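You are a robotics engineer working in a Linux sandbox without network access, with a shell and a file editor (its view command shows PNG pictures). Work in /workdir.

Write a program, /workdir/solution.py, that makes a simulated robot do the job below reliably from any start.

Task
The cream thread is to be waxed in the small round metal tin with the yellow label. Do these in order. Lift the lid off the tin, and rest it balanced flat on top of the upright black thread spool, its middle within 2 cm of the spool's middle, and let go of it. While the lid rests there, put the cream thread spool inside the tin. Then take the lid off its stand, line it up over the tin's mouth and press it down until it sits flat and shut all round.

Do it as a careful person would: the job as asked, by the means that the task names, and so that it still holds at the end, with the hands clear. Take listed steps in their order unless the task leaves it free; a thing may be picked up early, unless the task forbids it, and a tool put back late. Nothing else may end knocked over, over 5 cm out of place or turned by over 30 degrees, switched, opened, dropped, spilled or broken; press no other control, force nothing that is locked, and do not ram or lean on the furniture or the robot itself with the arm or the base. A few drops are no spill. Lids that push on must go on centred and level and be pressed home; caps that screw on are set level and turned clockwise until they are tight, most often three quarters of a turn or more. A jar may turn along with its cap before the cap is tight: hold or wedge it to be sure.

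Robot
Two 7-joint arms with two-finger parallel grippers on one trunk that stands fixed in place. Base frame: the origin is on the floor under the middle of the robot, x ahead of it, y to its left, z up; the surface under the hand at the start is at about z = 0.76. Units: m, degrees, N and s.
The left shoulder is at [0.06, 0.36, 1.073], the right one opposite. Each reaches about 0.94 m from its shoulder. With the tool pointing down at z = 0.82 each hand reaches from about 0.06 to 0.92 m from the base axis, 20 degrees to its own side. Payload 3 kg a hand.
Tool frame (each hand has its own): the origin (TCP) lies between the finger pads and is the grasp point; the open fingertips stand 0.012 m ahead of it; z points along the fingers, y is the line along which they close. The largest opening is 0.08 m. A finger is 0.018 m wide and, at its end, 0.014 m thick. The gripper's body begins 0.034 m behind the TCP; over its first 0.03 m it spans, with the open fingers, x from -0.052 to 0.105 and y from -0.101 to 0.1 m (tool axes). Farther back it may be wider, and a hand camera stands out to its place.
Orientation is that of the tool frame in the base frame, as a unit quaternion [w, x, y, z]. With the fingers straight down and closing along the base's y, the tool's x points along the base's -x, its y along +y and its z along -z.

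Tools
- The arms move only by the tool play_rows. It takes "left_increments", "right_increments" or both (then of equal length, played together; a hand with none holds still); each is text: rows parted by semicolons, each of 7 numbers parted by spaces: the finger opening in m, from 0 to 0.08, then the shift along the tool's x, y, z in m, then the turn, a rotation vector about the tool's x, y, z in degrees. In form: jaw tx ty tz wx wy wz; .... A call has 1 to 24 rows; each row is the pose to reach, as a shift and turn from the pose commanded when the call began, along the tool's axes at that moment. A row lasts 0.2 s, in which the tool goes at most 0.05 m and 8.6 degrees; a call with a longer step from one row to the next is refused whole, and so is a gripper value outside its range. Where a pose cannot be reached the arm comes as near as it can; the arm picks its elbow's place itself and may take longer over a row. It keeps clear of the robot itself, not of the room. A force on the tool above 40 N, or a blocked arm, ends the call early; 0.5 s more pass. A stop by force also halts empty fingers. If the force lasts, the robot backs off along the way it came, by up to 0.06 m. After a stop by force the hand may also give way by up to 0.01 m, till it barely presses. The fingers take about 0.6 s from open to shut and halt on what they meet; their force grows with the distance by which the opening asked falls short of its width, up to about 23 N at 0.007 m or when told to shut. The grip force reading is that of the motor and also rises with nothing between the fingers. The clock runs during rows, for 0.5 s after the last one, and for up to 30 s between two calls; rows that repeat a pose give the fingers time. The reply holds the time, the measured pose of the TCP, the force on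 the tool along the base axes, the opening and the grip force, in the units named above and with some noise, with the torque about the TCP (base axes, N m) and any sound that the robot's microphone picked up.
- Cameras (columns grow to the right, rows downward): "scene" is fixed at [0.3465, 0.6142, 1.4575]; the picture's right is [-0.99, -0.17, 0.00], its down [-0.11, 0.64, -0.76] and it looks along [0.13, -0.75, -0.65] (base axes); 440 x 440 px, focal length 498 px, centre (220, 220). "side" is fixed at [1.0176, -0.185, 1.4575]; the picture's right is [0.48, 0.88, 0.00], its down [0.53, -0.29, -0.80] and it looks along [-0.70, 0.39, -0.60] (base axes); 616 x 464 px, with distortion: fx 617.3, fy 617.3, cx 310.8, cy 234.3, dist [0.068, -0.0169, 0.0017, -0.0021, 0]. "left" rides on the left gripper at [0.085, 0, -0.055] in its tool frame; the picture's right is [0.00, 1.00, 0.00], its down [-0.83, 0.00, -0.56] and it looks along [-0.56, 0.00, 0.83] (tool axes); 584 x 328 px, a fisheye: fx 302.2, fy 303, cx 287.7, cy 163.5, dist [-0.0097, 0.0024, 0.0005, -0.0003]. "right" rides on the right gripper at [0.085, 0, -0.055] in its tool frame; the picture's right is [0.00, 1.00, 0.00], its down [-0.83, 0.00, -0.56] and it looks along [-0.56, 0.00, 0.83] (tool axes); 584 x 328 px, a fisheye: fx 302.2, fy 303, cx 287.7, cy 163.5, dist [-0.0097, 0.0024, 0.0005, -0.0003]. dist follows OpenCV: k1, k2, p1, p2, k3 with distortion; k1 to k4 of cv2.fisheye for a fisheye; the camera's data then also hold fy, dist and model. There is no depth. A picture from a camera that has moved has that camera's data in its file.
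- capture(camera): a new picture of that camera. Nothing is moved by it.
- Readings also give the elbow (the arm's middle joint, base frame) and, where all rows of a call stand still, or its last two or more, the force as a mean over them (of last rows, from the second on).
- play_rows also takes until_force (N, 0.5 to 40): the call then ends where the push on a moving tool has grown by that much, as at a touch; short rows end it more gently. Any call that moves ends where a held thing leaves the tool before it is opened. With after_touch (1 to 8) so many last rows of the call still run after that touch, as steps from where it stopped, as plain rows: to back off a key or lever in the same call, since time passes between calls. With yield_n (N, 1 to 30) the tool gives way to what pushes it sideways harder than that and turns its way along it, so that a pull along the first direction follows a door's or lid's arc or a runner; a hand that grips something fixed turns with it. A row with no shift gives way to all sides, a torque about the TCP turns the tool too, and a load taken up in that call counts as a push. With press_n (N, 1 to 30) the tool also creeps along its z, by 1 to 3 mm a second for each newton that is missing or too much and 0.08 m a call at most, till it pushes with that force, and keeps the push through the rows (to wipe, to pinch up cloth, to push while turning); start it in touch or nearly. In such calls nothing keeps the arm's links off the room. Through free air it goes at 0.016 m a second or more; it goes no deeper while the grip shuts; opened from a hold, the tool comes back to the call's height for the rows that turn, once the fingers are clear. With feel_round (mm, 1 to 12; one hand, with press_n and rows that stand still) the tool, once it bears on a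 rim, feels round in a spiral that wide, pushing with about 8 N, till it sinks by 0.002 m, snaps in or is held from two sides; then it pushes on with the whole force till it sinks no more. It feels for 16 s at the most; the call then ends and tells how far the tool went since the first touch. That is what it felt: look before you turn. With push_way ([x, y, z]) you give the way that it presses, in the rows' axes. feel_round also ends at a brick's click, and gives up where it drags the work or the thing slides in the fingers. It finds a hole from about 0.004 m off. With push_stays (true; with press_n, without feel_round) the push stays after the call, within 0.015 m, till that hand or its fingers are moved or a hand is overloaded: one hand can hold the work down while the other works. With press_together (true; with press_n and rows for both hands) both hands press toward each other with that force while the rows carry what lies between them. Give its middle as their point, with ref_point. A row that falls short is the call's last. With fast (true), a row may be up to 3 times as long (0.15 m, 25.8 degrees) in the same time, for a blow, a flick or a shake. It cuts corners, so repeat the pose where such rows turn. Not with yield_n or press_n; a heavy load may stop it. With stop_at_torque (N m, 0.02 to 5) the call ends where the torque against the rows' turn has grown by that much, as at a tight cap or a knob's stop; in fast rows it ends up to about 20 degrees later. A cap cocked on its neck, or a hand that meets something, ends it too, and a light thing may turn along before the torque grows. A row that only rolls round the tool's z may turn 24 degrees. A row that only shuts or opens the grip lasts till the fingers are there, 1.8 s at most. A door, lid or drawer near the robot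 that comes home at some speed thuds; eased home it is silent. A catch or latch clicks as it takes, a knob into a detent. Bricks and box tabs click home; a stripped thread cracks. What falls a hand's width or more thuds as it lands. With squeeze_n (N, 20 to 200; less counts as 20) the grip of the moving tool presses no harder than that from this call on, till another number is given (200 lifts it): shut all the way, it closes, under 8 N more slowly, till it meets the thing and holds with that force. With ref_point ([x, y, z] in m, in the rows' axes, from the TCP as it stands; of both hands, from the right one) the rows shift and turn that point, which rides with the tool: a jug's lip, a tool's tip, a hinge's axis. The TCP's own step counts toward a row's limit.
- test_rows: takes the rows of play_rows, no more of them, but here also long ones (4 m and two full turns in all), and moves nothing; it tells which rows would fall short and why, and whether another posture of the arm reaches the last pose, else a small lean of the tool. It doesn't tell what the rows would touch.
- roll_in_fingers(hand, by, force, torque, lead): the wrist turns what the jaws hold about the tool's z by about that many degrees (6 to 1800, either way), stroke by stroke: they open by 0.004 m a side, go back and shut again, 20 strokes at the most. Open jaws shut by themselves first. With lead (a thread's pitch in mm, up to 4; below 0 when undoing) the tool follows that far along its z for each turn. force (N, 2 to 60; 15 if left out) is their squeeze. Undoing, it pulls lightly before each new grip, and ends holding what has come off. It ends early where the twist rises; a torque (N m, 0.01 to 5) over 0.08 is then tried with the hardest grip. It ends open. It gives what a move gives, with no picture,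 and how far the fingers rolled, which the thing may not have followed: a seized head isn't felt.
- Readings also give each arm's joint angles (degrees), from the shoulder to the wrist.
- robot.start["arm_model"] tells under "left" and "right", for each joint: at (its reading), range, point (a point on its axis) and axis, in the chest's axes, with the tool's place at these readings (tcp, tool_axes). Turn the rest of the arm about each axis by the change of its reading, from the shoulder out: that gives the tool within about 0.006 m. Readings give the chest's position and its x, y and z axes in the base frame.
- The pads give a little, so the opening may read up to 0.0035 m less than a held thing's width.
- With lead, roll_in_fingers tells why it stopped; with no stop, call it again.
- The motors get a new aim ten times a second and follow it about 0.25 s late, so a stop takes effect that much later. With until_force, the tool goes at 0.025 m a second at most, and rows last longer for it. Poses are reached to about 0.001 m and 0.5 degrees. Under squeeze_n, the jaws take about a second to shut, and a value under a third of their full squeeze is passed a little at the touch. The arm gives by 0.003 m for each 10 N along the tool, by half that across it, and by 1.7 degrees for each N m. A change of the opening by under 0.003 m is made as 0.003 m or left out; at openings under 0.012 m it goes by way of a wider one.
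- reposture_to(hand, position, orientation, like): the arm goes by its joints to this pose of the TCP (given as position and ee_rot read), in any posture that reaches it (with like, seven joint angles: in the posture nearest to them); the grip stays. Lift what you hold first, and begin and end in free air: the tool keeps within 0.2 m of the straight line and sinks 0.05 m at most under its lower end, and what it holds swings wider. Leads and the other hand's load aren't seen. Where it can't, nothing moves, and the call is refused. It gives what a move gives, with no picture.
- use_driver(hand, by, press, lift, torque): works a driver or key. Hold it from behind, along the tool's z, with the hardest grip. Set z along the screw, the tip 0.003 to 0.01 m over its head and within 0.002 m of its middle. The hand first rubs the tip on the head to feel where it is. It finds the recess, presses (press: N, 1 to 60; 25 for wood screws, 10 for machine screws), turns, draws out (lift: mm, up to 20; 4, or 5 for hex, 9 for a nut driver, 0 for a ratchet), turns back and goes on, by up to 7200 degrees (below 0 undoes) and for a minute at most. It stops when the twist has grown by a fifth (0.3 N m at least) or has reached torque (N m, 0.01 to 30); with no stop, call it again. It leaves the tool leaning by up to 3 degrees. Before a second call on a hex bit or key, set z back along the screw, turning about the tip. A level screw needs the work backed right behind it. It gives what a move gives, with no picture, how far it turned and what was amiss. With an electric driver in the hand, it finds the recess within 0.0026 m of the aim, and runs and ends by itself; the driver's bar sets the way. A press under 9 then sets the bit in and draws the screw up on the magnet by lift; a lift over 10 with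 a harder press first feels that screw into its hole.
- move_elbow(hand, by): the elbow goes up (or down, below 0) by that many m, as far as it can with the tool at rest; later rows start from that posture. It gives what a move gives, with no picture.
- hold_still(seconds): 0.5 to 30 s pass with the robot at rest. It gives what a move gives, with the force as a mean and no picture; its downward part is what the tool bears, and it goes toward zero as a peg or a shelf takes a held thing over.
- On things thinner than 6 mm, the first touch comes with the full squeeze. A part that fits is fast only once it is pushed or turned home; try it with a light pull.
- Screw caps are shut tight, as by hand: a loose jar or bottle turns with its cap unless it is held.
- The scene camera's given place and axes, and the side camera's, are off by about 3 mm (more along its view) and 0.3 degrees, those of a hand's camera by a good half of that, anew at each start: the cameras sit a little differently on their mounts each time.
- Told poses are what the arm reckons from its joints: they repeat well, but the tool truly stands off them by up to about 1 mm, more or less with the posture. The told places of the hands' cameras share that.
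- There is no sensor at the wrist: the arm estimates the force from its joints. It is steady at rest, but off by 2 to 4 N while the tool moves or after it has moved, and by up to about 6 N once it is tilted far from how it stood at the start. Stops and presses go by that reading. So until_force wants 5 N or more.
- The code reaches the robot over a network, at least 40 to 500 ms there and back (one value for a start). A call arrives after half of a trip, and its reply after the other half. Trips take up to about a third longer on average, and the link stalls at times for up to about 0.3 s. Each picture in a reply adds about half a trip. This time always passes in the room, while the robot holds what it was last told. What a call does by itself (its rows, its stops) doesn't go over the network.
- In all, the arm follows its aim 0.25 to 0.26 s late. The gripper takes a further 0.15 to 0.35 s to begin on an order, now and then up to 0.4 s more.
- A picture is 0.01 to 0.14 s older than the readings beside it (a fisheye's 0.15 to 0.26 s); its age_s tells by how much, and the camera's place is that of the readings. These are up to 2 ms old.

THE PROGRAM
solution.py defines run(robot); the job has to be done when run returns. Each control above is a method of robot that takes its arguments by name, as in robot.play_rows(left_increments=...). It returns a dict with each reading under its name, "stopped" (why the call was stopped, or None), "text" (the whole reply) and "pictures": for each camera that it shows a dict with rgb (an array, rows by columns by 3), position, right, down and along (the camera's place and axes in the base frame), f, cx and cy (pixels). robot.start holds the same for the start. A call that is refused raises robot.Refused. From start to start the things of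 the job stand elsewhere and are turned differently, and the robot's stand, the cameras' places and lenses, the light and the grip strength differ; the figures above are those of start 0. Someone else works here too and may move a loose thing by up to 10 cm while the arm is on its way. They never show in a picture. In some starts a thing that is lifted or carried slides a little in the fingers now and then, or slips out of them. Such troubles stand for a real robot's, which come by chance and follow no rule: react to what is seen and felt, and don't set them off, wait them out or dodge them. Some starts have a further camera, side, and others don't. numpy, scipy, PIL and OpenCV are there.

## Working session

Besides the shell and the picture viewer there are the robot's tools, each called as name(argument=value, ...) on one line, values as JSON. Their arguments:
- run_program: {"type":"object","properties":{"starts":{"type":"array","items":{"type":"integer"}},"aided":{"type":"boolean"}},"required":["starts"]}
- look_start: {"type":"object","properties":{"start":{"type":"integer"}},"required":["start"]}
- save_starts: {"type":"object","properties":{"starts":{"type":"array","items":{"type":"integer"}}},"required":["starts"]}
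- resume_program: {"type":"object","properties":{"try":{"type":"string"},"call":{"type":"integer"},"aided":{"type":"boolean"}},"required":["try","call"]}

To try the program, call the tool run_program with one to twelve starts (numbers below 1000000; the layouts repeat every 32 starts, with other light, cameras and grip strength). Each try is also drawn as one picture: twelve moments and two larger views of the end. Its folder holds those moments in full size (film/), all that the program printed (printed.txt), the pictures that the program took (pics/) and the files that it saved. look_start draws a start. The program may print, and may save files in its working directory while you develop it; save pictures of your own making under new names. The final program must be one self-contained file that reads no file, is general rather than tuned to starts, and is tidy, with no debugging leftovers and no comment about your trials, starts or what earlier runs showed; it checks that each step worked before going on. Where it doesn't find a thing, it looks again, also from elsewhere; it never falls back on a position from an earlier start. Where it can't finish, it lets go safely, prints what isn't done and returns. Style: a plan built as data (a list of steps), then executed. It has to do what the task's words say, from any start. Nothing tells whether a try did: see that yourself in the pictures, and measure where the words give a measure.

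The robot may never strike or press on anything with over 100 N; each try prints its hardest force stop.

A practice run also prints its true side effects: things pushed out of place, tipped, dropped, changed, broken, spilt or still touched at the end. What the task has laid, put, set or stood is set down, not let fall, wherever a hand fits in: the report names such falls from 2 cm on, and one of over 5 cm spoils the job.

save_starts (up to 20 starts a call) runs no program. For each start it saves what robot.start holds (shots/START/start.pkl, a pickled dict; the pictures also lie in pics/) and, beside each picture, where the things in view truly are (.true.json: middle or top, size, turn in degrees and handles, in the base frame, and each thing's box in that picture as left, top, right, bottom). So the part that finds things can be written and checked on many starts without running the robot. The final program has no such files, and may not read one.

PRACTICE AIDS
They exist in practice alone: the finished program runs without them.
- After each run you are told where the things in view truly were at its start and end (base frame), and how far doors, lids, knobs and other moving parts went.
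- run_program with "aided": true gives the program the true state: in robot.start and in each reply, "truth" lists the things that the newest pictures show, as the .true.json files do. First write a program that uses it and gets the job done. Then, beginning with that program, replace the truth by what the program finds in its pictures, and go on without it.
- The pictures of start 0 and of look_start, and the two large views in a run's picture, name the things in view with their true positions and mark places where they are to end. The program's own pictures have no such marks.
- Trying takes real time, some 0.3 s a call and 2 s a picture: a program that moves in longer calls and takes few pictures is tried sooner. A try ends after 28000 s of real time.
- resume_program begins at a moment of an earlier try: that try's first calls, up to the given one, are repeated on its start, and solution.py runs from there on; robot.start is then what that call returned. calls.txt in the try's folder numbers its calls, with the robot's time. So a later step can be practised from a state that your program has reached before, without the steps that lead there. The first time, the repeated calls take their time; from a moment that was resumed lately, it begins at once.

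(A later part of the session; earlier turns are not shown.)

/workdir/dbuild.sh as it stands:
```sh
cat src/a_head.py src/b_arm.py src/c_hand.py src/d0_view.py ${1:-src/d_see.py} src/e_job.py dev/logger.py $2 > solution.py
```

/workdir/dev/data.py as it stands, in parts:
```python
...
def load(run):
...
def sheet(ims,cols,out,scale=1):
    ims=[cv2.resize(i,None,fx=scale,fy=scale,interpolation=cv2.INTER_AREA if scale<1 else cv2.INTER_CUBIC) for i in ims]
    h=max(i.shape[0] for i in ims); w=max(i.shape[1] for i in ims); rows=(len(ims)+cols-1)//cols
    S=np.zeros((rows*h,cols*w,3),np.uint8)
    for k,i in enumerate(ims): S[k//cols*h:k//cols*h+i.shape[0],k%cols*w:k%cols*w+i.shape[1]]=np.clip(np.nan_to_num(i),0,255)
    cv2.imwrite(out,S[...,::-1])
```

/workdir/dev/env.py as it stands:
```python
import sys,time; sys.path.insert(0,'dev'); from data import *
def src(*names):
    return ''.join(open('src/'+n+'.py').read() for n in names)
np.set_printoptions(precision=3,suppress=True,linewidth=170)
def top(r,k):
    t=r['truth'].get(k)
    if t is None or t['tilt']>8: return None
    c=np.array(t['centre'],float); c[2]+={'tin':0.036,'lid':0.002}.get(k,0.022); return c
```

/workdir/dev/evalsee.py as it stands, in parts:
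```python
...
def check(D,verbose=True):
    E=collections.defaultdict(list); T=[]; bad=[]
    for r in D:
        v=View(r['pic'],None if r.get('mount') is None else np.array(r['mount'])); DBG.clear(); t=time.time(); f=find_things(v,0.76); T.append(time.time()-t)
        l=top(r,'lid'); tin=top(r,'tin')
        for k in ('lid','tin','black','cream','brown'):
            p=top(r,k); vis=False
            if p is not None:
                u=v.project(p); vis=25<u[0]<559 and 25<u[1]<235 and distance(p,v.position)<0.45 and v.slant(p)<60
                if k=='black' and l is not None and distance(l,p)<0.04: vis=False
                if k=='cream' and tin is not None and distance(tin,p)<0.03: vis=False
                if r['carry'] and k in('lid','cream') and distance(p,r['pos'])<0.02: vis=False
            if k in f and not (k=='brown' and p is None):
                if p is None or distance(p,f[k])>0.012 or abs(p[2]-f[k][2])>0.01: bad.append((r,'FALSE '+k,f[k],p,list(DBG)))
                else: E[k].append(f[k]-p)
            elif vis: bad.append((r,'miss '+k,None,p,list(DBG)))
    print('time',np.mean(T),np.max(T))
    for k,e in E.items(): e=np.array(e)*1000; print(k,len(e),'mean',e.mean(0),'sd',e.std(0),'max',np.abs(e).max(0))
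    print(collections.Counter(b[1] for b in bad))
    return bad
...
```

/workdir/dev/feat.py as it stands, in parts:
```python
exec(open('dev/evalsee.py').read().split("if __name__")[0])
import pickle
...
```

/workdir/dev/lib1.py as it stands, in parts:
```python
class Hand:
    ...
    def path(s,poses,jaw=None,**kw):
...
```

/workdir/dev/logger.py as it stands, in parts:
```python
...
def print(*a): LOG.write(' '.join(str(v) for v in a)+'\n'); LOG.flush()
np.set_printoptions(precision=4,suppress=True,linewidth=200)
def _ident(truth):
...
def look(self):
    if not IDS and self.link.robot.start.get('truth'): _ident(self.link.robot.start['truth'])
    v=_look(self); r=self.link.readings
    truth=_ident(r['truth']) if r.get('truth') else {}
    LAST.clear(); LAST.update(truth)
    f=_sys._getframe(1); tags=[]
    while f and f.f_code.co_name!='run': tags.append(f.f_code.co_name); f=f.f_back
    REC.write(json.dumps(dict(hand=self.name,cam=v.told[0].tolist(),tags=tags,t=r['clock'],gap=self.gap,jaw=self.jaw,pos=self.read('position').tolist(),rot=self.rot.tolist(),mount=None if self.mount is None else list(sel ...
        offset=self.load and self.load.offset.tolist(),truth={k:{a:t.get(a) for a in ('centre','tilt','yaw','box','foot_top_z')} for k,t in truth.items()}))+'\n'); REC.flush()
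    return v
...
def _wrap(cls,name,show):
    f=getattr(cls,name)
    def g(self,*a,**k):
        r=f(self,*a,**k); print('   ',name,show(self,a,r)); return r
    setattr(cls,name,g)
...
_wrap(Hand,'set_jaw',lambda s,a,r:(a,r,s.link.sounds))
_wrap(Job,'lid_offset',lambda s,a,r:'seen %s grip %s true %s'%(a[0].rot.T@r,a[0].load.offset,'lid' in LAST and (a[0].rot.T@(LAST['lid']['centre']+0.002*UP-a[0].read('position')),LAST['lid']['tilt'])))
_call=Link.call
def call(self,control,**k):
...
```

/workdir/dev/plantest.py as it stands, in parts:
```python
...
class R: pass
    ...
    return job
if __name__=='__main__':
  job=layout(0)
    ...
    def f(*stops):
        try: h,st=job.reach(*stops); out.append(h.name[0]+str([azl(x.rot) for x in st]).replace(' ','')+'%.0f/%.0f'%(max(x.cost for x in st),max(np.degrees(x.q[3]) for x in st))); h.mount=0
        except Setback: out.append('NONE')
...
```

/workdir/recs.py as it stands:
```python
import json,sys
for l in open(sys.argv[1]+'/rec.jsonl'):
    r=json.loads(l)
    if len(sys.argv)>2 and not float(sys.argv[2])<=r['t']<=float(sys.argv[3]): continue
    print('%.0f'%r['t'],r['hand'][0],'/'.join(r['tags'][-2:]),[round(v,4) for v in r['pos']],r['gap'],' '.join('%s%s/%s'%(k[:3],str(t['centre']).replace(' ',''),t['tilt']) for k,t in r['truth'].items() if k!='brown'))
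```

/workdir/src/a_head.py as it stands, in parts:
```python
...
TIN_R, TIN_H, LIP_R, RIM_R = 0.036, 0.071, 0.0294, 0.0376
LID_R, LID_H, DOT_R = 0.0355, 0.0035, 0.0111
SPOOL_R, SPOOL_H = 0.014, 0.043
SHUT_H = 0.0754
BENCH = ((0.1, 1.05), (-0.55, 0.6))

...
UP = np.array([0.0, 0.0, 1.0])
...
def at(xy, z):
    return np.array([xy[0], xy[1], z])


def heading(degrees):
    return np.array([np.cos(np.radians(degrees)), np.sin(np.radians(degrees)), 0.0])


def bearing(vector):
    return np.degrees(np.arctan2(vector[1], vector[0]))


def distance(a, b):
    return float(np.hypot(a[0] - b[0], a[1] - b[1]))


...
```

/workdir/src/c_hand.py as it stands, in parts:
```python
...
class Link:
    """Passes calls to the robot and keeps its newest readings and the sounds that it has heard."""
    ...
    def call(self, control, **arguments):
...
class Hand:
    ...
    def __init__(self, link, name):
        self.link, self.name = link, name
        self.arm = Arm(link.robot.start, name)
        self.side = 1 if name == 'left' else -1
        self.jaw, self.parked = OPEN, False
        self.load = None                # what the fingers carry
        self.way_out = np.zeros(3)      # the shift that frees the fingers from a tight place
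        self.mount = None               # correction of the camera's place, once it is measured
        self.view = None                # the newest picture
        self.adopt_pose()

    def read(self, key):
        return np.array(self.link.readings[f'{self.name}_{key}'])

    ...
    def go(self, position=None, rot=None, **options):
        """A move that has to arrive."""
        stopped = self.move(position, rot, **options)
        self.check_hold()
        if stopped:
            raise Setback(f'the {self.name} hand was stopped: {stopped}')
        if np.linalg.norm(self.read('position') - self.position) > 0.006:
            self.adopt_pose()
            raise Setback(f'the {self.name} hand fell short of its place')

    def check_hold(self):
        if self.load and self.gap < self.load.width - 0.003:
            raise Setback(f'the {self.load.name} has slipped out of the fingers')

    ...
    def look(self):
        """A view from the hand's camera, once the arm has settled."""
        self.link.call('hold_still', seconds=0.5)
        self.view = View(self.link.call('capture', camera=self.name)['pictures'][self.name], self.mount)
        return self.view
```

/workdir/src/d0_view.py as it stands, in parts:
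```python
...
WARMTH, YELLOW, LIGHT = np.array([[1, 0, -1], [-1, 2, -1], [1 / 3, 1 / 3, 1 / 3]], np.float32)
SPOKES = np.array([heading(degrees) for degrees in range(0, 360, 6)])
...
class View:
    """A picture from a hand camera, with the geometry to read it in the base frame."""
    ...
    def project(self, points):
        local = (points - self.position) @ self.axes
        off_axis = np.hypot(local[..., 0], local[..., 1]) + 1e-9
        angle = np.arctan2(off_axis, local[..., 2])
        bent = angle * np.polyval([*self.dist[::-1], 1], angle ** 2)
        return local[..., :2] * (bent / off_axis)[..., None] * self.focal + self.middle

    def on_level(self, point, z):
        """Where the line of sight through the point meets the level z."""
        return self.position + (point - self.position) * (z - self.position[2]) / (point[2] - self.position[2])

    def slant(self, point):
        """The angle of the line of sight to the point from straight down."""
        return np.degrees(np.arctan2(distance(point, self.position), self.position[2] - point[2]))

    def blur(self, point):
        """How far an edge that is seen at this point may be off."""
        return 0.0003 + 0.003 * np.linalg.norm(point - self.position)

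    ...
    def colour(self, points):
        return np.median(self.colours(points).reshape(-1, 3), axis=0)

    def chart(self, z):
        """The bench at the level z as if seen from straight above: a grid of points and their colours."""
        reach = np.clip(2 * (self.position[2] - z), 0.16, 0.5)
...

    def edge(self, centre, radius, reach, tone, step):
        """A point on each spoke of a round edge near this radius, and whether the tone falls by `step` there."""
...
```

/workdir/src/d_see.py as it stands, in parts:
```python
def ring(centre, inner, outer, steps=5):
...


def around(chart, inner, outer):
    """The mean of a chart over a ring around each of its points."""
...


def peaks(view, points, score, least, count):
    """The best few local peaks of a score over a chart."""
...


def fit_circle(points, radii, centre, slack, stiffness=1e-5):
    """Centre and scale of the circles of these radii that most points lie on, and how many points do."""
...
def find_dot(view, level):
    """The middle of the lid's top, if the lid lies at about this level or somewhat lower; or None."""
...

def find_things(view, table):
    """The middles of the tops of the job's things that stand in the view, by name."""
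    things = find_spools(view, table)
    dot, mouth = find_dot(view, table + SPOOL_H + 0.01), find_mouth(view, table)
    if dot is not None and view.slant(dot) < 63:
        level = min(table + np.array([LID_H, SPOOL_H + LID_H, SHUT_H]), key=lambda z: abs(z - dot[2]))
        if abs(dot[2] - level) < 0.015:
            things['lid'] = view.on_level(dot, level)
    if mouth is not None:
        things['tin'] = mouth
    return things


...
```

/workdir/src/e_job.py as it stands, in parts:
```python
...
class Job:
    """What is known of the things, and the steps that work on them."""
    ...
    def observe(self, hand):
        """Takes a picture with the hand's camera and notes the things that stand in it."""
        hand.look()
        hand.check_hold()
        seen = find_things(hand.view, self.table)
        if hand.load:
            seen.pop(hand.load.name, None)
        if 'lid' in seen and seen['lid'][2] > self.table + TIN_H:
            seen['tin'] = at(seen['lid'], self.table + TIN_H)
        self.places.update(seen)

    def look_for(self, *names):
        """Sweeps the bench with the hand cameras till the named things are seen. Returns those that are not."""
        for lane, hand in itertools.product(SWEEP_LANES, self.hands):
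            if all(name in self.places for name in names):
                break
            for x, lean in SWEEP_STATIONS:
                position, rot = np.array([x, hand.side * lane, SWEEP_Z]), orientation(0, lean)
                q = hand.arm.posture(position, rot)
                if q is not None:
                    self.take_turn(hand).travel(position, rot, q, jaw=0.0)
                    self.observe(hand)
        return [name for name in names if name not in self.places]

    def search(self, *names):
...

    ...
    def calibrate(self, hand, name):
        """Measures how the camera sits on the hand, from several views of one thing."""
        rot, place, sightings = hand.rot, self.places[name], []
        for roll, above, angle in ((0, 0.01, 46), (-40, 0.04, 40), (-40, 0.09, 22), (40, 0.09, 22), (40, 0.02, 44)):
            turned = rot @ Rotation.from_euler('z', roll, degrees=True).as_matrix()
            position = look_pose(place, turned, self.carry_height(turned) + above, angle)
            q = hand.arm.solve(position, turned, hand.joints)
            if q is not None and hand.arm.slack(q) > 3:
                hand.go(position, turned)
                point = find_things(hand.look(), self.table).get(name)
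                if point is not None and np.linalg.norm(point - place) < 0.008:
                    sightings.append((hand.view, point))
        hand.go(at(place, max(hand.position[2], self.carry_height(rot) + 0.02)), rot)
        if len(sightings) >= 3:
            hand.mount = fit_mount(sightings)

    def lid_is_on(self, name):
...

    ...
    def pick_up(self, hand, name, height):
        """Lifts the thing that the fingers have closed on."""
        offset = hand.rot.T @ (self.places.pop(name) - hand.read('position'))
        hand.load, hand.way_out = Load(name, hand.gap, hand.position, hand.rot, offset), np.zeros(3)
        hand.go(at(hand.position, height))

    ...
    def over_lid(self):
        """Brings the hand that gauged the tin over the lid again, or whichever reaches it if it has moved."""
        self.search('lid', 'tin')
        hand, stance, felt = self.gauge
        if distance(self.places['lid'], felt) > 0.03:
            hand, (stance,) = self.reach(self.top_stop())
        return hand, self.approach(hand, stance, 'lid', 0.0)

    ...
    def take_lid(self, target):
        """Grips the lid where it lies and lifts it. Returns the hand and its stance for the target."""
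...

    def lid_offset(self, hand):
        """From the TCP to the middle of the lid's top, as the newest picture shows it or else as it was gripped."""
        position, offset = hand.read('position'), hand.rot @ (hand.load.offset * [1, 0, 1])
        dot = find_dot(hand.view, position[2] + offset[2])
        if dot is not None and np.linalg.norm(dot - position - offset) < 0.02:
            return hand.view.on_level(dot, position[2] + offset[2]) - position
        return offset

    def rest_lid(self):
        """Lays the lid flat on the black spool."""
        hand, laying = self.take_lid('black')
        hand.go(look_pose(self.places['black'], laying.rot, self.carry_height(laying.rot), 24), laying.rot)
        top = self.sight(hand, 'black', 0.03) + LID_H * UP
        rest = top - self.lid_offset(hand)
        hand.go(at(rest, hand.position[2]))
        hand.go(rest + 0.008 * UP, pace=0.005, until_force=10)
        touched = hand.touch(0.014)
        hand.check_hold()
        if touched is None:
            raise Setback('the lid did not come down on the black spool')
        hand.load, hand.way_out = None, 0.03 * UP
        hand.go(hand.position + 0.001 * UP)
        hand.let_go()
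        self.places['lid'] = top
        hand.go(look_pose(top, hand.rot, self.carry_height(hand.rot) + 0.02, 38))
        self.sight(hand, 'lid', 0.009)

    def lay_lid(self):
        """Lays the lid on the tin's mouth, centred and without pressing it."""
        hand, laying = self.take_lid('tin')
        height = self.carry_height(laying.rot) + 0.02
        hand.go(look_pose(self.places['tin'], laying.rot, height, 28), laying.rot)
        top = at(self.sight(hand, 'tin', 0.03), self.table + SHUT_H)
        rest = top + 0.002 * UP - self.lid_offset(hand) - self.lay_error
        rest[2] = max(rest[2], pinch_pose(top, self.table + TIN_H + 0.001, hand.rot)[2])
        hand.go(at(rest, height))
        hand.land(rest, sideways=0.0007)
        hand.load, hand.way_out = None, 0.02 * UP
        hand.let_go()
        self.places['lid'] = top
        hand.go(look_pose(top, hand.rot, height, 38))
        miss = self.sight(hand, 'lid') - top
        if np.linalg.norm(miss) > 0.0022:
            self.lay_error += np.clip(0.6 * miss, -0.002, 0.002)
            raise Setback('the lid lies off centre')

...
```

```bash
cd /workdir; cat runs/029_start3/log.txt runs/029_start17/log.txt
```

```text
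    look_for (('lid', 'tin', 'black', 'cream'), [])
    reach ('left', [((0, 0), 6)], 't=17')
    sight l lid [ 0.3734 -0.032   0.8354] err [ 0.4 -1. ]
    sight l lid [ 0.3732 -0.0319  0.8354] err [ 0.2 -0.9]
    touch 0.8357
done: find and gauge the tin
    look_for (('lid', 'tin'), [])
    sight l lid [ 0.373  -0.032   0.8357] err [ 0. -1.]
    calibrate [ 0.001   0.0007 -0.0013 -0.      0.0003  0.0001]
    sight l lid [ 0.3738 -0.0312  0.8357] err [ 0.8 -0.2]
    hold_plan ('left', 15)
    sight l lid [ 0.3723 -0.031   0.8357] err [-0.7 -0. ]
    sight l lid [ 0.3715 -0.0314  0.8357] err [-1.5 -0.4]
    sight l lid [ 0.3708 -0.0319  0.8357] err [-2.2 -0.9]
    set_jaw ((0.0,), 0.0716, [])
    touch 0.8356
    set_jaw ((0.08,), 0.08, [])
    set_jaw ((0.0,), 0.0694, [])
    set_jaw ((0.08,), 0.0797, ['pop'])
    set_jaw ((0.08,), 0.08, ['pop'])
done: pull the lid loose
    look_for (('lid', 'tin', 'black'), [])
    reach ('left', [((0, 0), 6), ((0, 0), 8)], 't=106')
    sight l lid [ 0.3741 -0.0306  0.8357] err [1.1 0.4]
    sight l lid [ 0.3747 -0.0308  0.8357] err [1.7 0.2]
    set_jaw ((0.0,), 0.0698, ['pop'])
    sight l black [0.4901 0.1331 0.8033] err [1.1 0.1]
    lid_offset seen [-0.0004  0.0005  0.0085] grip [ 0.0003 -0.0002  0.0085] true (array([0.0024, 0.0005, 0.0081]), 0)
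    touch 0.8026
    set_jaw ((0.08,), 0.0797, ['pop'])
    sight l lid [0.489  0.1327 0.8068] err [ 1.  -0.3]
done: rest the lid on the black spool
    look_for (('tin', 'black', 'lid'), [])
    look_for (('cream',), [])
    reach ('left', [((0, 0), 6), ((0, 0), 6)], 't=134')
    sight l cream [ 0.4688 -0.1499  0.8033] err [0.8 0.1]
    sight l cream [ 0.4695 -0.15    0.8033] err [1.5 0. ]
    set_jaw ((0.0,), 0.027, ['pop'])
    sight l tin [ 0.3736 -0.0305  0.8313] err [0.6 0.5]
    set_jaw ((0.031,), 0.031, ['pop'])
    set_jaw ((0.0,), 0.0, ['pop'])
    touch 0.8076
done: put the cream spool in the tin
    look_for (('lid', 'tin', 'black'), [])
    reach ('left', [((0, 0), 7), ((0, 0), 6)], 't=165')
    sight l lid [0.4888 0.1328 0.8068] err [ 0.8 -0.2]
    sight l lid [0.4893 0.133  0.8068] err [ 1.3 -0. ]
    set_jaw ((0.0,), 0.0698, ['pop'])
    sight l tin [ 0.3742 -0.0304  0.8313] err [ 1.2 -0.4]
    lid_offset seen [-0.0001  0.0002  0.0052] grip [ 0.     -0.0005  0.0052] true (array([0.0017, 0.0005, 0.0048]), 0)
    set_jaw ((0.08,), 0.08, ['pop'])
    sight l lid [ 0.375  -0.0306  0.8357] err [2.  0.4]
done: lay the lid on the tin
    look_for (('lid', 'tin'), [])
    sight l lid [ 0.3745 -0.0305  0.8357] err [1.5 0.5]
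    sight l lid [ 0.3749 -0.0305  0.8357] err [1.9 0.5]
    press [(0.8475, 15.0)] ['pop', 'snap']
    touch 0.8358
    touch 0.8358
    touch 0.8358
done: press the lid shut
done: take the hands away
    look_for (('lid', 'tin', 'black', 'cream'), [])
    reach ('left', [((0, 0), 6)], 't=17')
    sight l lid [ 0.358  -0.1493  0.8354] err [-1.  -1.3]
    sight l lid [ 0.3577 -0.1491  0.8354] err [-1.3 -1.1]
    touch 0.8354
done: find and gauge the tin
    look_for (('lid', 'tin'), [])
    sight l lid [ 0.3581 -0.1492  0.8354] err [-0.9 -1.2]
    calibrate [ 0.001   0.0013 -0.     -0.0003  0.0012  0.0014]
    sight l lid [ 0.3596 -0.148   0.8354] err [0.6 0. ]
    hold_plan ('left', -30)
    sight l lid [ 0.3579 -0.147   0.8354] err [-1.1  1. ]
    sight l lid [ 0.3577 -0.147   0.8354] err [-1.3  1. ]
    sight l lid [ 0.3574 -0.1472  0.8354] err [-1.6  0.8]
    set_jaw ((0.0,), 0.0714, [])
    touch 0.8354
    set_jaw ((0.08,), 0.08, [])
    set_jaw ((0.0,), 0.0688, [])
    set_jaw ((0.08,), 0.08, ['pop'])
    set_jaw ((0.08,), 0.08, ['pop'])
done: pull the lid loose
    look_for (('lid', 'tin', 'black'), [])
    reach ('right', [((-75, 14), 34), ((0, 14), 14)], 't=119')
    sight r lid [ 0.3583 -0.1453  0.8354] err [-0.7  2.7]
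    calibrate [ 0.0006  0.0012  0.0008 -0.0008  0.0002 -0.0005]
    sight r lid [ 0.3591 -0.1469  0.8354] err [0.1 1.1]
    set_jaw ((0.0,), 0.0696, ['pop'])
    sight r black [0.3604 0.2028 0.803 ] err [-0.6  0.8]
    lid_offset seen [0.0031 0.0013 0.0092] grip [0.0053 0.0002 0.0086] true (array([0.0039, 0.0001, 0.0079]), 1)
    touch 0.8011
    set_jaw ((0.08,), 0.08, ['pop'])
    sight r lid [0.3584 0.203  0.8065] err [-1.6  1. ]
done: rest the lid on the black spool
    look_for (('tin', 'black', 'lid'), [])
    look_for (('cream',), [])
    reach ('left', [((0, 0), 6), ((0, 0), 6)], 't=174')
    sight l cream [ 0.4557 -0.1472  0.803 ] err [ 0.7 -0.2]
    sight l cream [ 0.4559 -0.1467  0.803 ] err [0.9 0.3]
    set_jaw ((0.0,), 0.027, ['pop'])
    sight l tin [ 0.3589 -0.1478  0.831 ] err [-0.1  0.2]
    set_jaw ((0.031,), 0.031, ['pop'])
    set_jaw ((0.0,), 0.0, ['pop'])
    touch 0.8074
done: put the cream spool in the tin
    look_for (('lid', 'tin', 'black'), [])
    reach ('right', [((0, 25), 9), ((-75, 25), 38)], 't=215')
    sight r lid [0.3597 0.2035 0.8065] err [-0.3  1.5]
    sight r lid [0.3583 0.2033 0.8065] err [-1.7  1.3]
    set_jaw ((0.0,), 0.0696, ['pop'])
    sight r tin [ 0.3592 -0.145   0.831 ] err [0.2 3. ]
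    lid_offset seen [ 0.0041 -0.      0.0065] grip [0.0041 0.0003 0.0065] true (array([-0.0045,  0.021 , -0.0111]), 1)
    set_jaw ((0.08,), 0.0796, ['pop'])
    sight r lid [ 0.36   -0.1444  0.8354] err [0.  1.6]
done: lay the lid on the tin
    look_for (('lid', 'tin'), [])
    sight l lid [ 0.3608 -0.146   0.8354] err [0.8 0. ]
    sight l lid [ 0.361  -0.1456  0.8354] err [1.  0.4]
    press [(0.8474, 15.7)] ['pop', 'snap']
    touch 0.8354
    touch 0.8355
    touch 0.8355
done: press the lid shut
done: take the hands away
```

```bash
cd /workdir && python recs.py runs/029_start17 225 260; python - <<'E'
exec(open('dev/env.py').read()); exec(src('a_head','d0_view','d_see'))
D=[r for r in load('runs/029_start17') if 'lay_lid' in r['tags']]
ims=[]
for r in D[2:]:
    v=View(r['pic'],np.array(r['mount'])); im=r['pic']['rgb'].copy(); t=top(r,'tin'); print(r['file'],r['tags'],find_things(v,.76),t)
    ims.append(im)
sheet(ims,2,'m.png',1.2)
E
```

```text
228 r take_lid/lay_lid [0.3586, 0.203, 0.9502] 0.08 tin[0.359,-0.148,0.795]/0 lid[0.36,0.202,0.805]/0 bla[0.361,0.202,0.781]/0 cre[0.358,-0.148,0.785]/0
231 r take_lid/lay_lid [0.3143, 0.2031, 0.8665] 0.08 tin[0.359,-0.148,0.795]/0 lid[0.36,0.202,0.805]/0 bla[0.361,0.202,0.781]/0 cre[0.358,-0.148,0.785]/0
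247 r g/lay_lid [0.3628, -0.1585, 0.8838] 0.0696 tin[0.359,-0.148,0.795]/0 lid[0.363,-0.158,0.875]/1 bla[0.361,0.202,0.781]/0 cre[0.358,-0.148,0.785]/0
250 r g/lay_lid [0.3828, -0.1532, 0.9034] 0.0696 tin[0.359,-0.148,0.795]/0 lid[0.383,-0.153,0.894]/1 bla[0.361,0.202,0.781]/0 cre[0.358,-0.148,0.785]/0
runs/029_start17/pics/199_right.png ['observe', 'sight', 'g', 'lay_lid'] {} [ 0.359 -0.148  0.831]
runs/029_start17/pics/202_right.png ['observe', 'sight', 'g', 'lay_lid'] {'tin': array([ 0.359, -0.145,  0.831])} [ 0.359 -0.148  0.831]
runs/029_start17/pics/214_right.png ['observe', 'sight', 'g', 'lay_lid'] {'lid': array([ 0.36 , -0.144,  0.835])} [ 0.359 -0.148  0.831]
```

View /workdir/m.png

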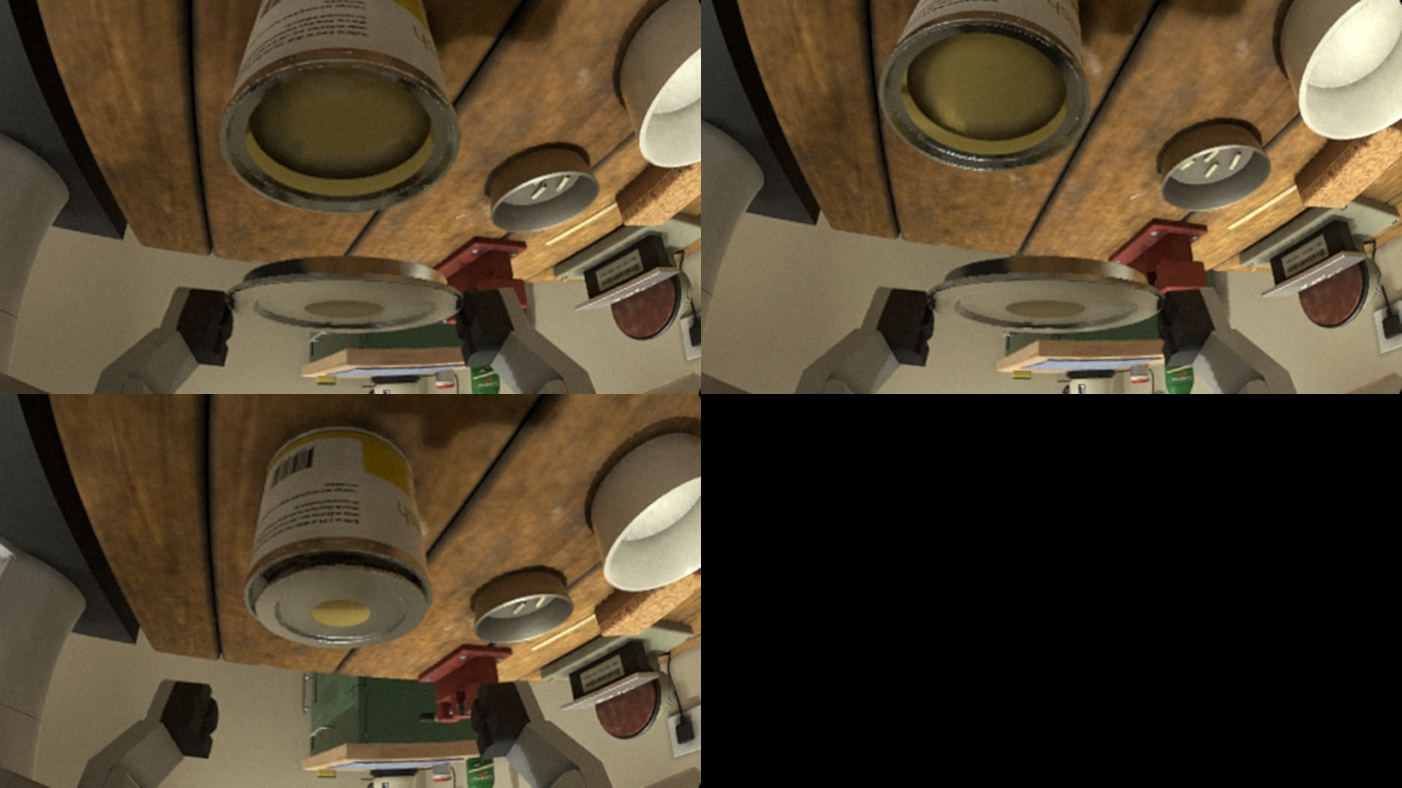

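```bash
cd /workdir && cat > dev/mouthdbg.py <<'E'
exec(open('dev/env.py').read()); exec(src('a_head','d0_view','d_see'))
def dbg(r):
    view=View(r['pic'],None if r.get('mount') is None else np.array(r['mount'])); t=top(r,'tin'); im=cv2.resize(r['pic']['rgb'],None,fx=2,fy=2,interpolation=cv2.INTER_CUBIC)
    points, colours = view.chart(.76 + TIN_H)
    waxy = colours @ (WARMTH + YELLOW)
    score = around(waxy, 0.012, 0.025) - around(waxy, 0.031, 0.036)
    print(r['file'],'true',t,'slant',round(view.slant(t)),'best score',score.max(),'near',score[np.linalg.norm(points-t,axis=2)<.008].max())
    for centre in peaks(view, points, score, 0.1, 3):
        if distance(centre,t)>.03: continue
        print(' peak',centre-t)
        near = SPOKES @ heading(bearing(view.position - centre))
        for reach in (0.005, 0.003, 0.0015):
            lip, on_lip = view.edge(centre, LIP_R, reach, WARMTH, 0.12)
            rim, on_rim = view.edge(centre, RIM_R, reach, -WARMTH, 0.08)
            lip, rim = lip[on_lip & (near > -0.1)], rim[on_rim & (near < 0.4)]
            radii = np.repeat([LIP_R, RIM_R], [len(lip), len(rim)])
            centre, sc, count = fit_circle(np.vstack([lip, rim]), radii, centre, view.blur(centre), stiffness=0.3)
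            print('  ',(centre-t)*1000,round(sc,3),count,len(lip),len(rim))
        wax = view.colour(ring(centre, 0.012, 0.024)) - view.colour(ring(centre, 0.031, 0.035))
        print('  wax',wax@WARMTH,wax@YELLOW)
        for P,c in((lip,(255,0,0)),(rim,(0,255,0)),(ring(t,LIP_R,RIM_R,2).reshape(-1,3),(0,128,255))):
            for u in view.project(P): cv2.circle(im,(int(u[0]*2+1),int(u[1]*2+1)),1,c,-1)
    u=view.project(t)*2
    return cv2.getRectSubPix(im,(560,440),(float(u[0]),float(u[1])))
if __name__=='__main__':
    D=[r for r in load('runs/'+sys.argv[1]) if any(os.path.basename(r['file']).startswith(k) for k in sys.argv[2:])]
    sheet([dbg(r) for r in D],2,'m.png',1)
E
python dev/mouthdbg.py 029_start17 199 202
```

```text
runs/029_start17/pics/199_right.png true [ 0.359 -0.148  0.831] slant 53 best score 0.77575606 near 0.77575606
 peak [ 0.001  0.002 -0.   ]
   [-0.641  1.972 -0.   ] 0.999 27 32 38
   [-0.589  2.01  -0.   ] 0.999 31 30 37
   [-0.35   2.145 -0.   ] 0.999 32 28 37
  wax 0.45277882 0.36618042
runs/029_start17/pics/202_right.png true [ 0.359 -0.148  0.831] slant 46 best score 0.781868 near 0.781868
 peak [-0.002  0.003 -0.   ]
   [ 0.396  3.046 -0.   ] 1.0 37 31 37
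   [ 0.139  2.934 -0.   ] 1.001 40 31 37
   [ 0.191  2.872 -0.   ] 1.0 42 31 36
  wax 0.4687245 0.28802896
```

View /workdir/m.png

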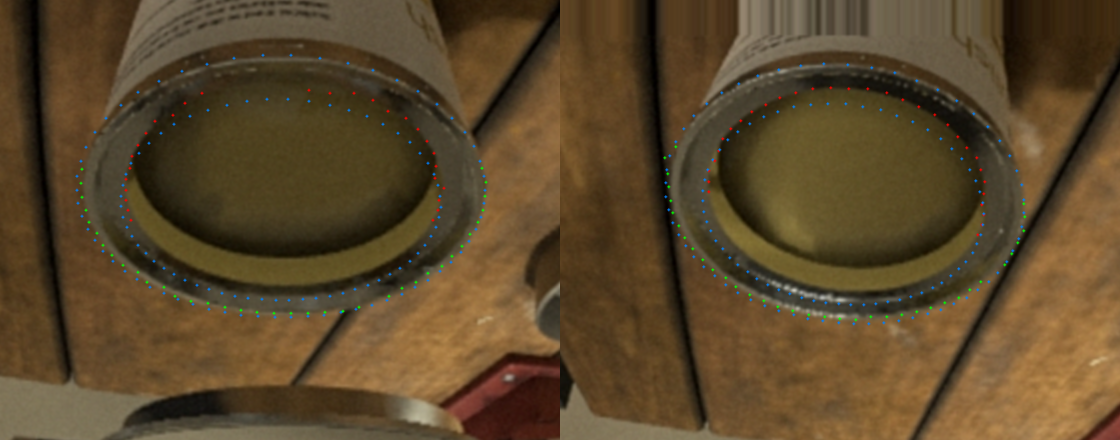

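```bash
cd /workdir && python - <<'E'
s=open('src/a_head.py').read()
s=s.replace("SHUT_H = 0.0754\n","SHUT_H, LOOSE_H = 0.0754, 0.0766     # the lid's top over the bench, pressed home and merely laid on\n")
open('src/a_head.py','w').write(s)
s=open('src/d_see.py').read()
s=s.replace("def find_things(view, table):","def find_things(view, table, lid_fast):")
s=s.replace("        level = min(table + np.array([LID_H, SPOOL_H + LID_H, SHUT_H]), key=lambda z: abs(z - dot[2]))\n",
"        levels = table + np.array([LID_H, SPOOL_H + LID_H, SHUT_H if lid_fast else LOOSE_H])\n        level = min(levels, key=lambda z: abs(z - dot[2]))\n")
open('src/d_see.py','w').write(s)
s=open('src/c_hand.py').read()
s=s.replace("        self.view = None                # the newest picture\n","")
s=s.replace('''        self.view = View(self.link.call('capture', camera=self.name)['pictures'][self.name], self.mount)
        return self.view
''','''        self.check_hold()
        return View(self.link.call('capture', camera=self.name)['pictures'][self.name], self.mount)
''')
open('src/c_hand.py','w').write(s)
s=open('src/e_job.py').read()
s=s.replace('''        hand.look()
        hand.check_hold()
        seen = find_things(hand.view, self.table)
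        if hand.load:
            seen.pop(hand.load.name, None)
''','''        view = hand.look()
        seen = find_things(view, self.table, self.lid_fast)
        if hand.load:
            seen.pop(hand.load.name, None)
            if hand.load.name == 'lid':
                self.follow_lid(hand, view)
''')
s=s.replace('''    def look_for(self''','''    def follow_lid(self, hand, view):
        """Notes where the lid sits in the fingers, if the view shows it."""
        tcp = hand.read('position')
        top = tcp + hand.rot @ hand.load.offset
        dot = find_dot(view, top[2])
        if dot is not None and np.linalg.norm(dot - top) < 0.02:
            hand.load = hand.load._replace(offset=hand.rot.T @ (view.on_level(dot, top[2]) - tcp))

    def look_for(self''')
s=s.replace('''                point = find_things(hand.look(), self.table).get(name)
''','''                view = hand.look()
                point = find_things(view, self.table, self.lid_fast).get(name)
''').replace("sightings.append((hand.view, point))","sightings.append((view, point))")
a=s.index("    def lid_offset("); b=s.index("    def rest_lid(")
s=s[:a]+s[b:]
s=s.replace("rest = top - self.lid_offset(hand)","rest = top - hand.rot @ hand.load.offset")
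s=s.replace('''        offset = hand.rot.T @ (self.places.pop(name) - hand.read('position'))
''','''        offset = hand.rot.T @ (self.places.pop(name) - hand.read('position')) * [1, 0, 1]
''')
s=s.replace('''        hand, laying = self.take_lid('tin')
''','''        self.search('lid', 'tin')
        again = self.lid_is_on('tin')
        hand, laying = self.take_lid('tin')
''')
s=s.replace('''self.table + SHUT_H)
        rest = top + 0.002 * UP - self.lid_offset(hand) - self.lay_error
''','''self.table + LOOSE_H)
        rest = top + 0.0012 * UP - hand.rot @ hand.load.offset - self.lay_error
''')
s=s.replace("self.lay_error += np.clip(0.6 * miss, -0.002, 0.002)","self.lay_error += again * np.clip(0.6 * miss, -0.002, 0.002)")
open('src/e_job.py','w').write(s)
s=open('dev/logger.py').read()
a=s.index("_wrap(Job,'lid_offset'"); b=s.index("_call=Link.call")
s=s[:a]+'''_follow=Job.follow_lid
def follow(s,h,v):
    b=h.load.offset; _follow(s,h,v)
    print('    held: grip %s seen %s true %s'%(b*1000,h.load.offset*1000 if h.load.offset is not b else None,'lid' in LAST and ((1000*h.rot.T@(LAST['lid']['centre']+0.002*UP-h.read('position'))).round(1),LAST['lid']['tilt'])))
Job.follow_lid=follow
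'''+s[b:]
s=s.replace("precision=4","precision=4")
open('dev/logger.py','w').write(s)
s=open('dev/evalsee.py').read()
s=s.replace("f=find_things(v,0.76)","f=find_things(v,0.76,r.get('fast',True)); f.pop(r['carry'],None); f.update({'tin':at(f['lid'],.831)} if 'lid' in f and f['lid'][2]>.831 else {})")
open('dev/evalsee.py','w').write(s)
s=open('dev/logger.py').read()
s=s.replace("tags=tags,","tags=tags,fast=self.link.sounds[-1:]!=['pop'],")
open('dev/logger.py','w').write(s)
E
sh dbuild.sh
```

```text
(no output)
```

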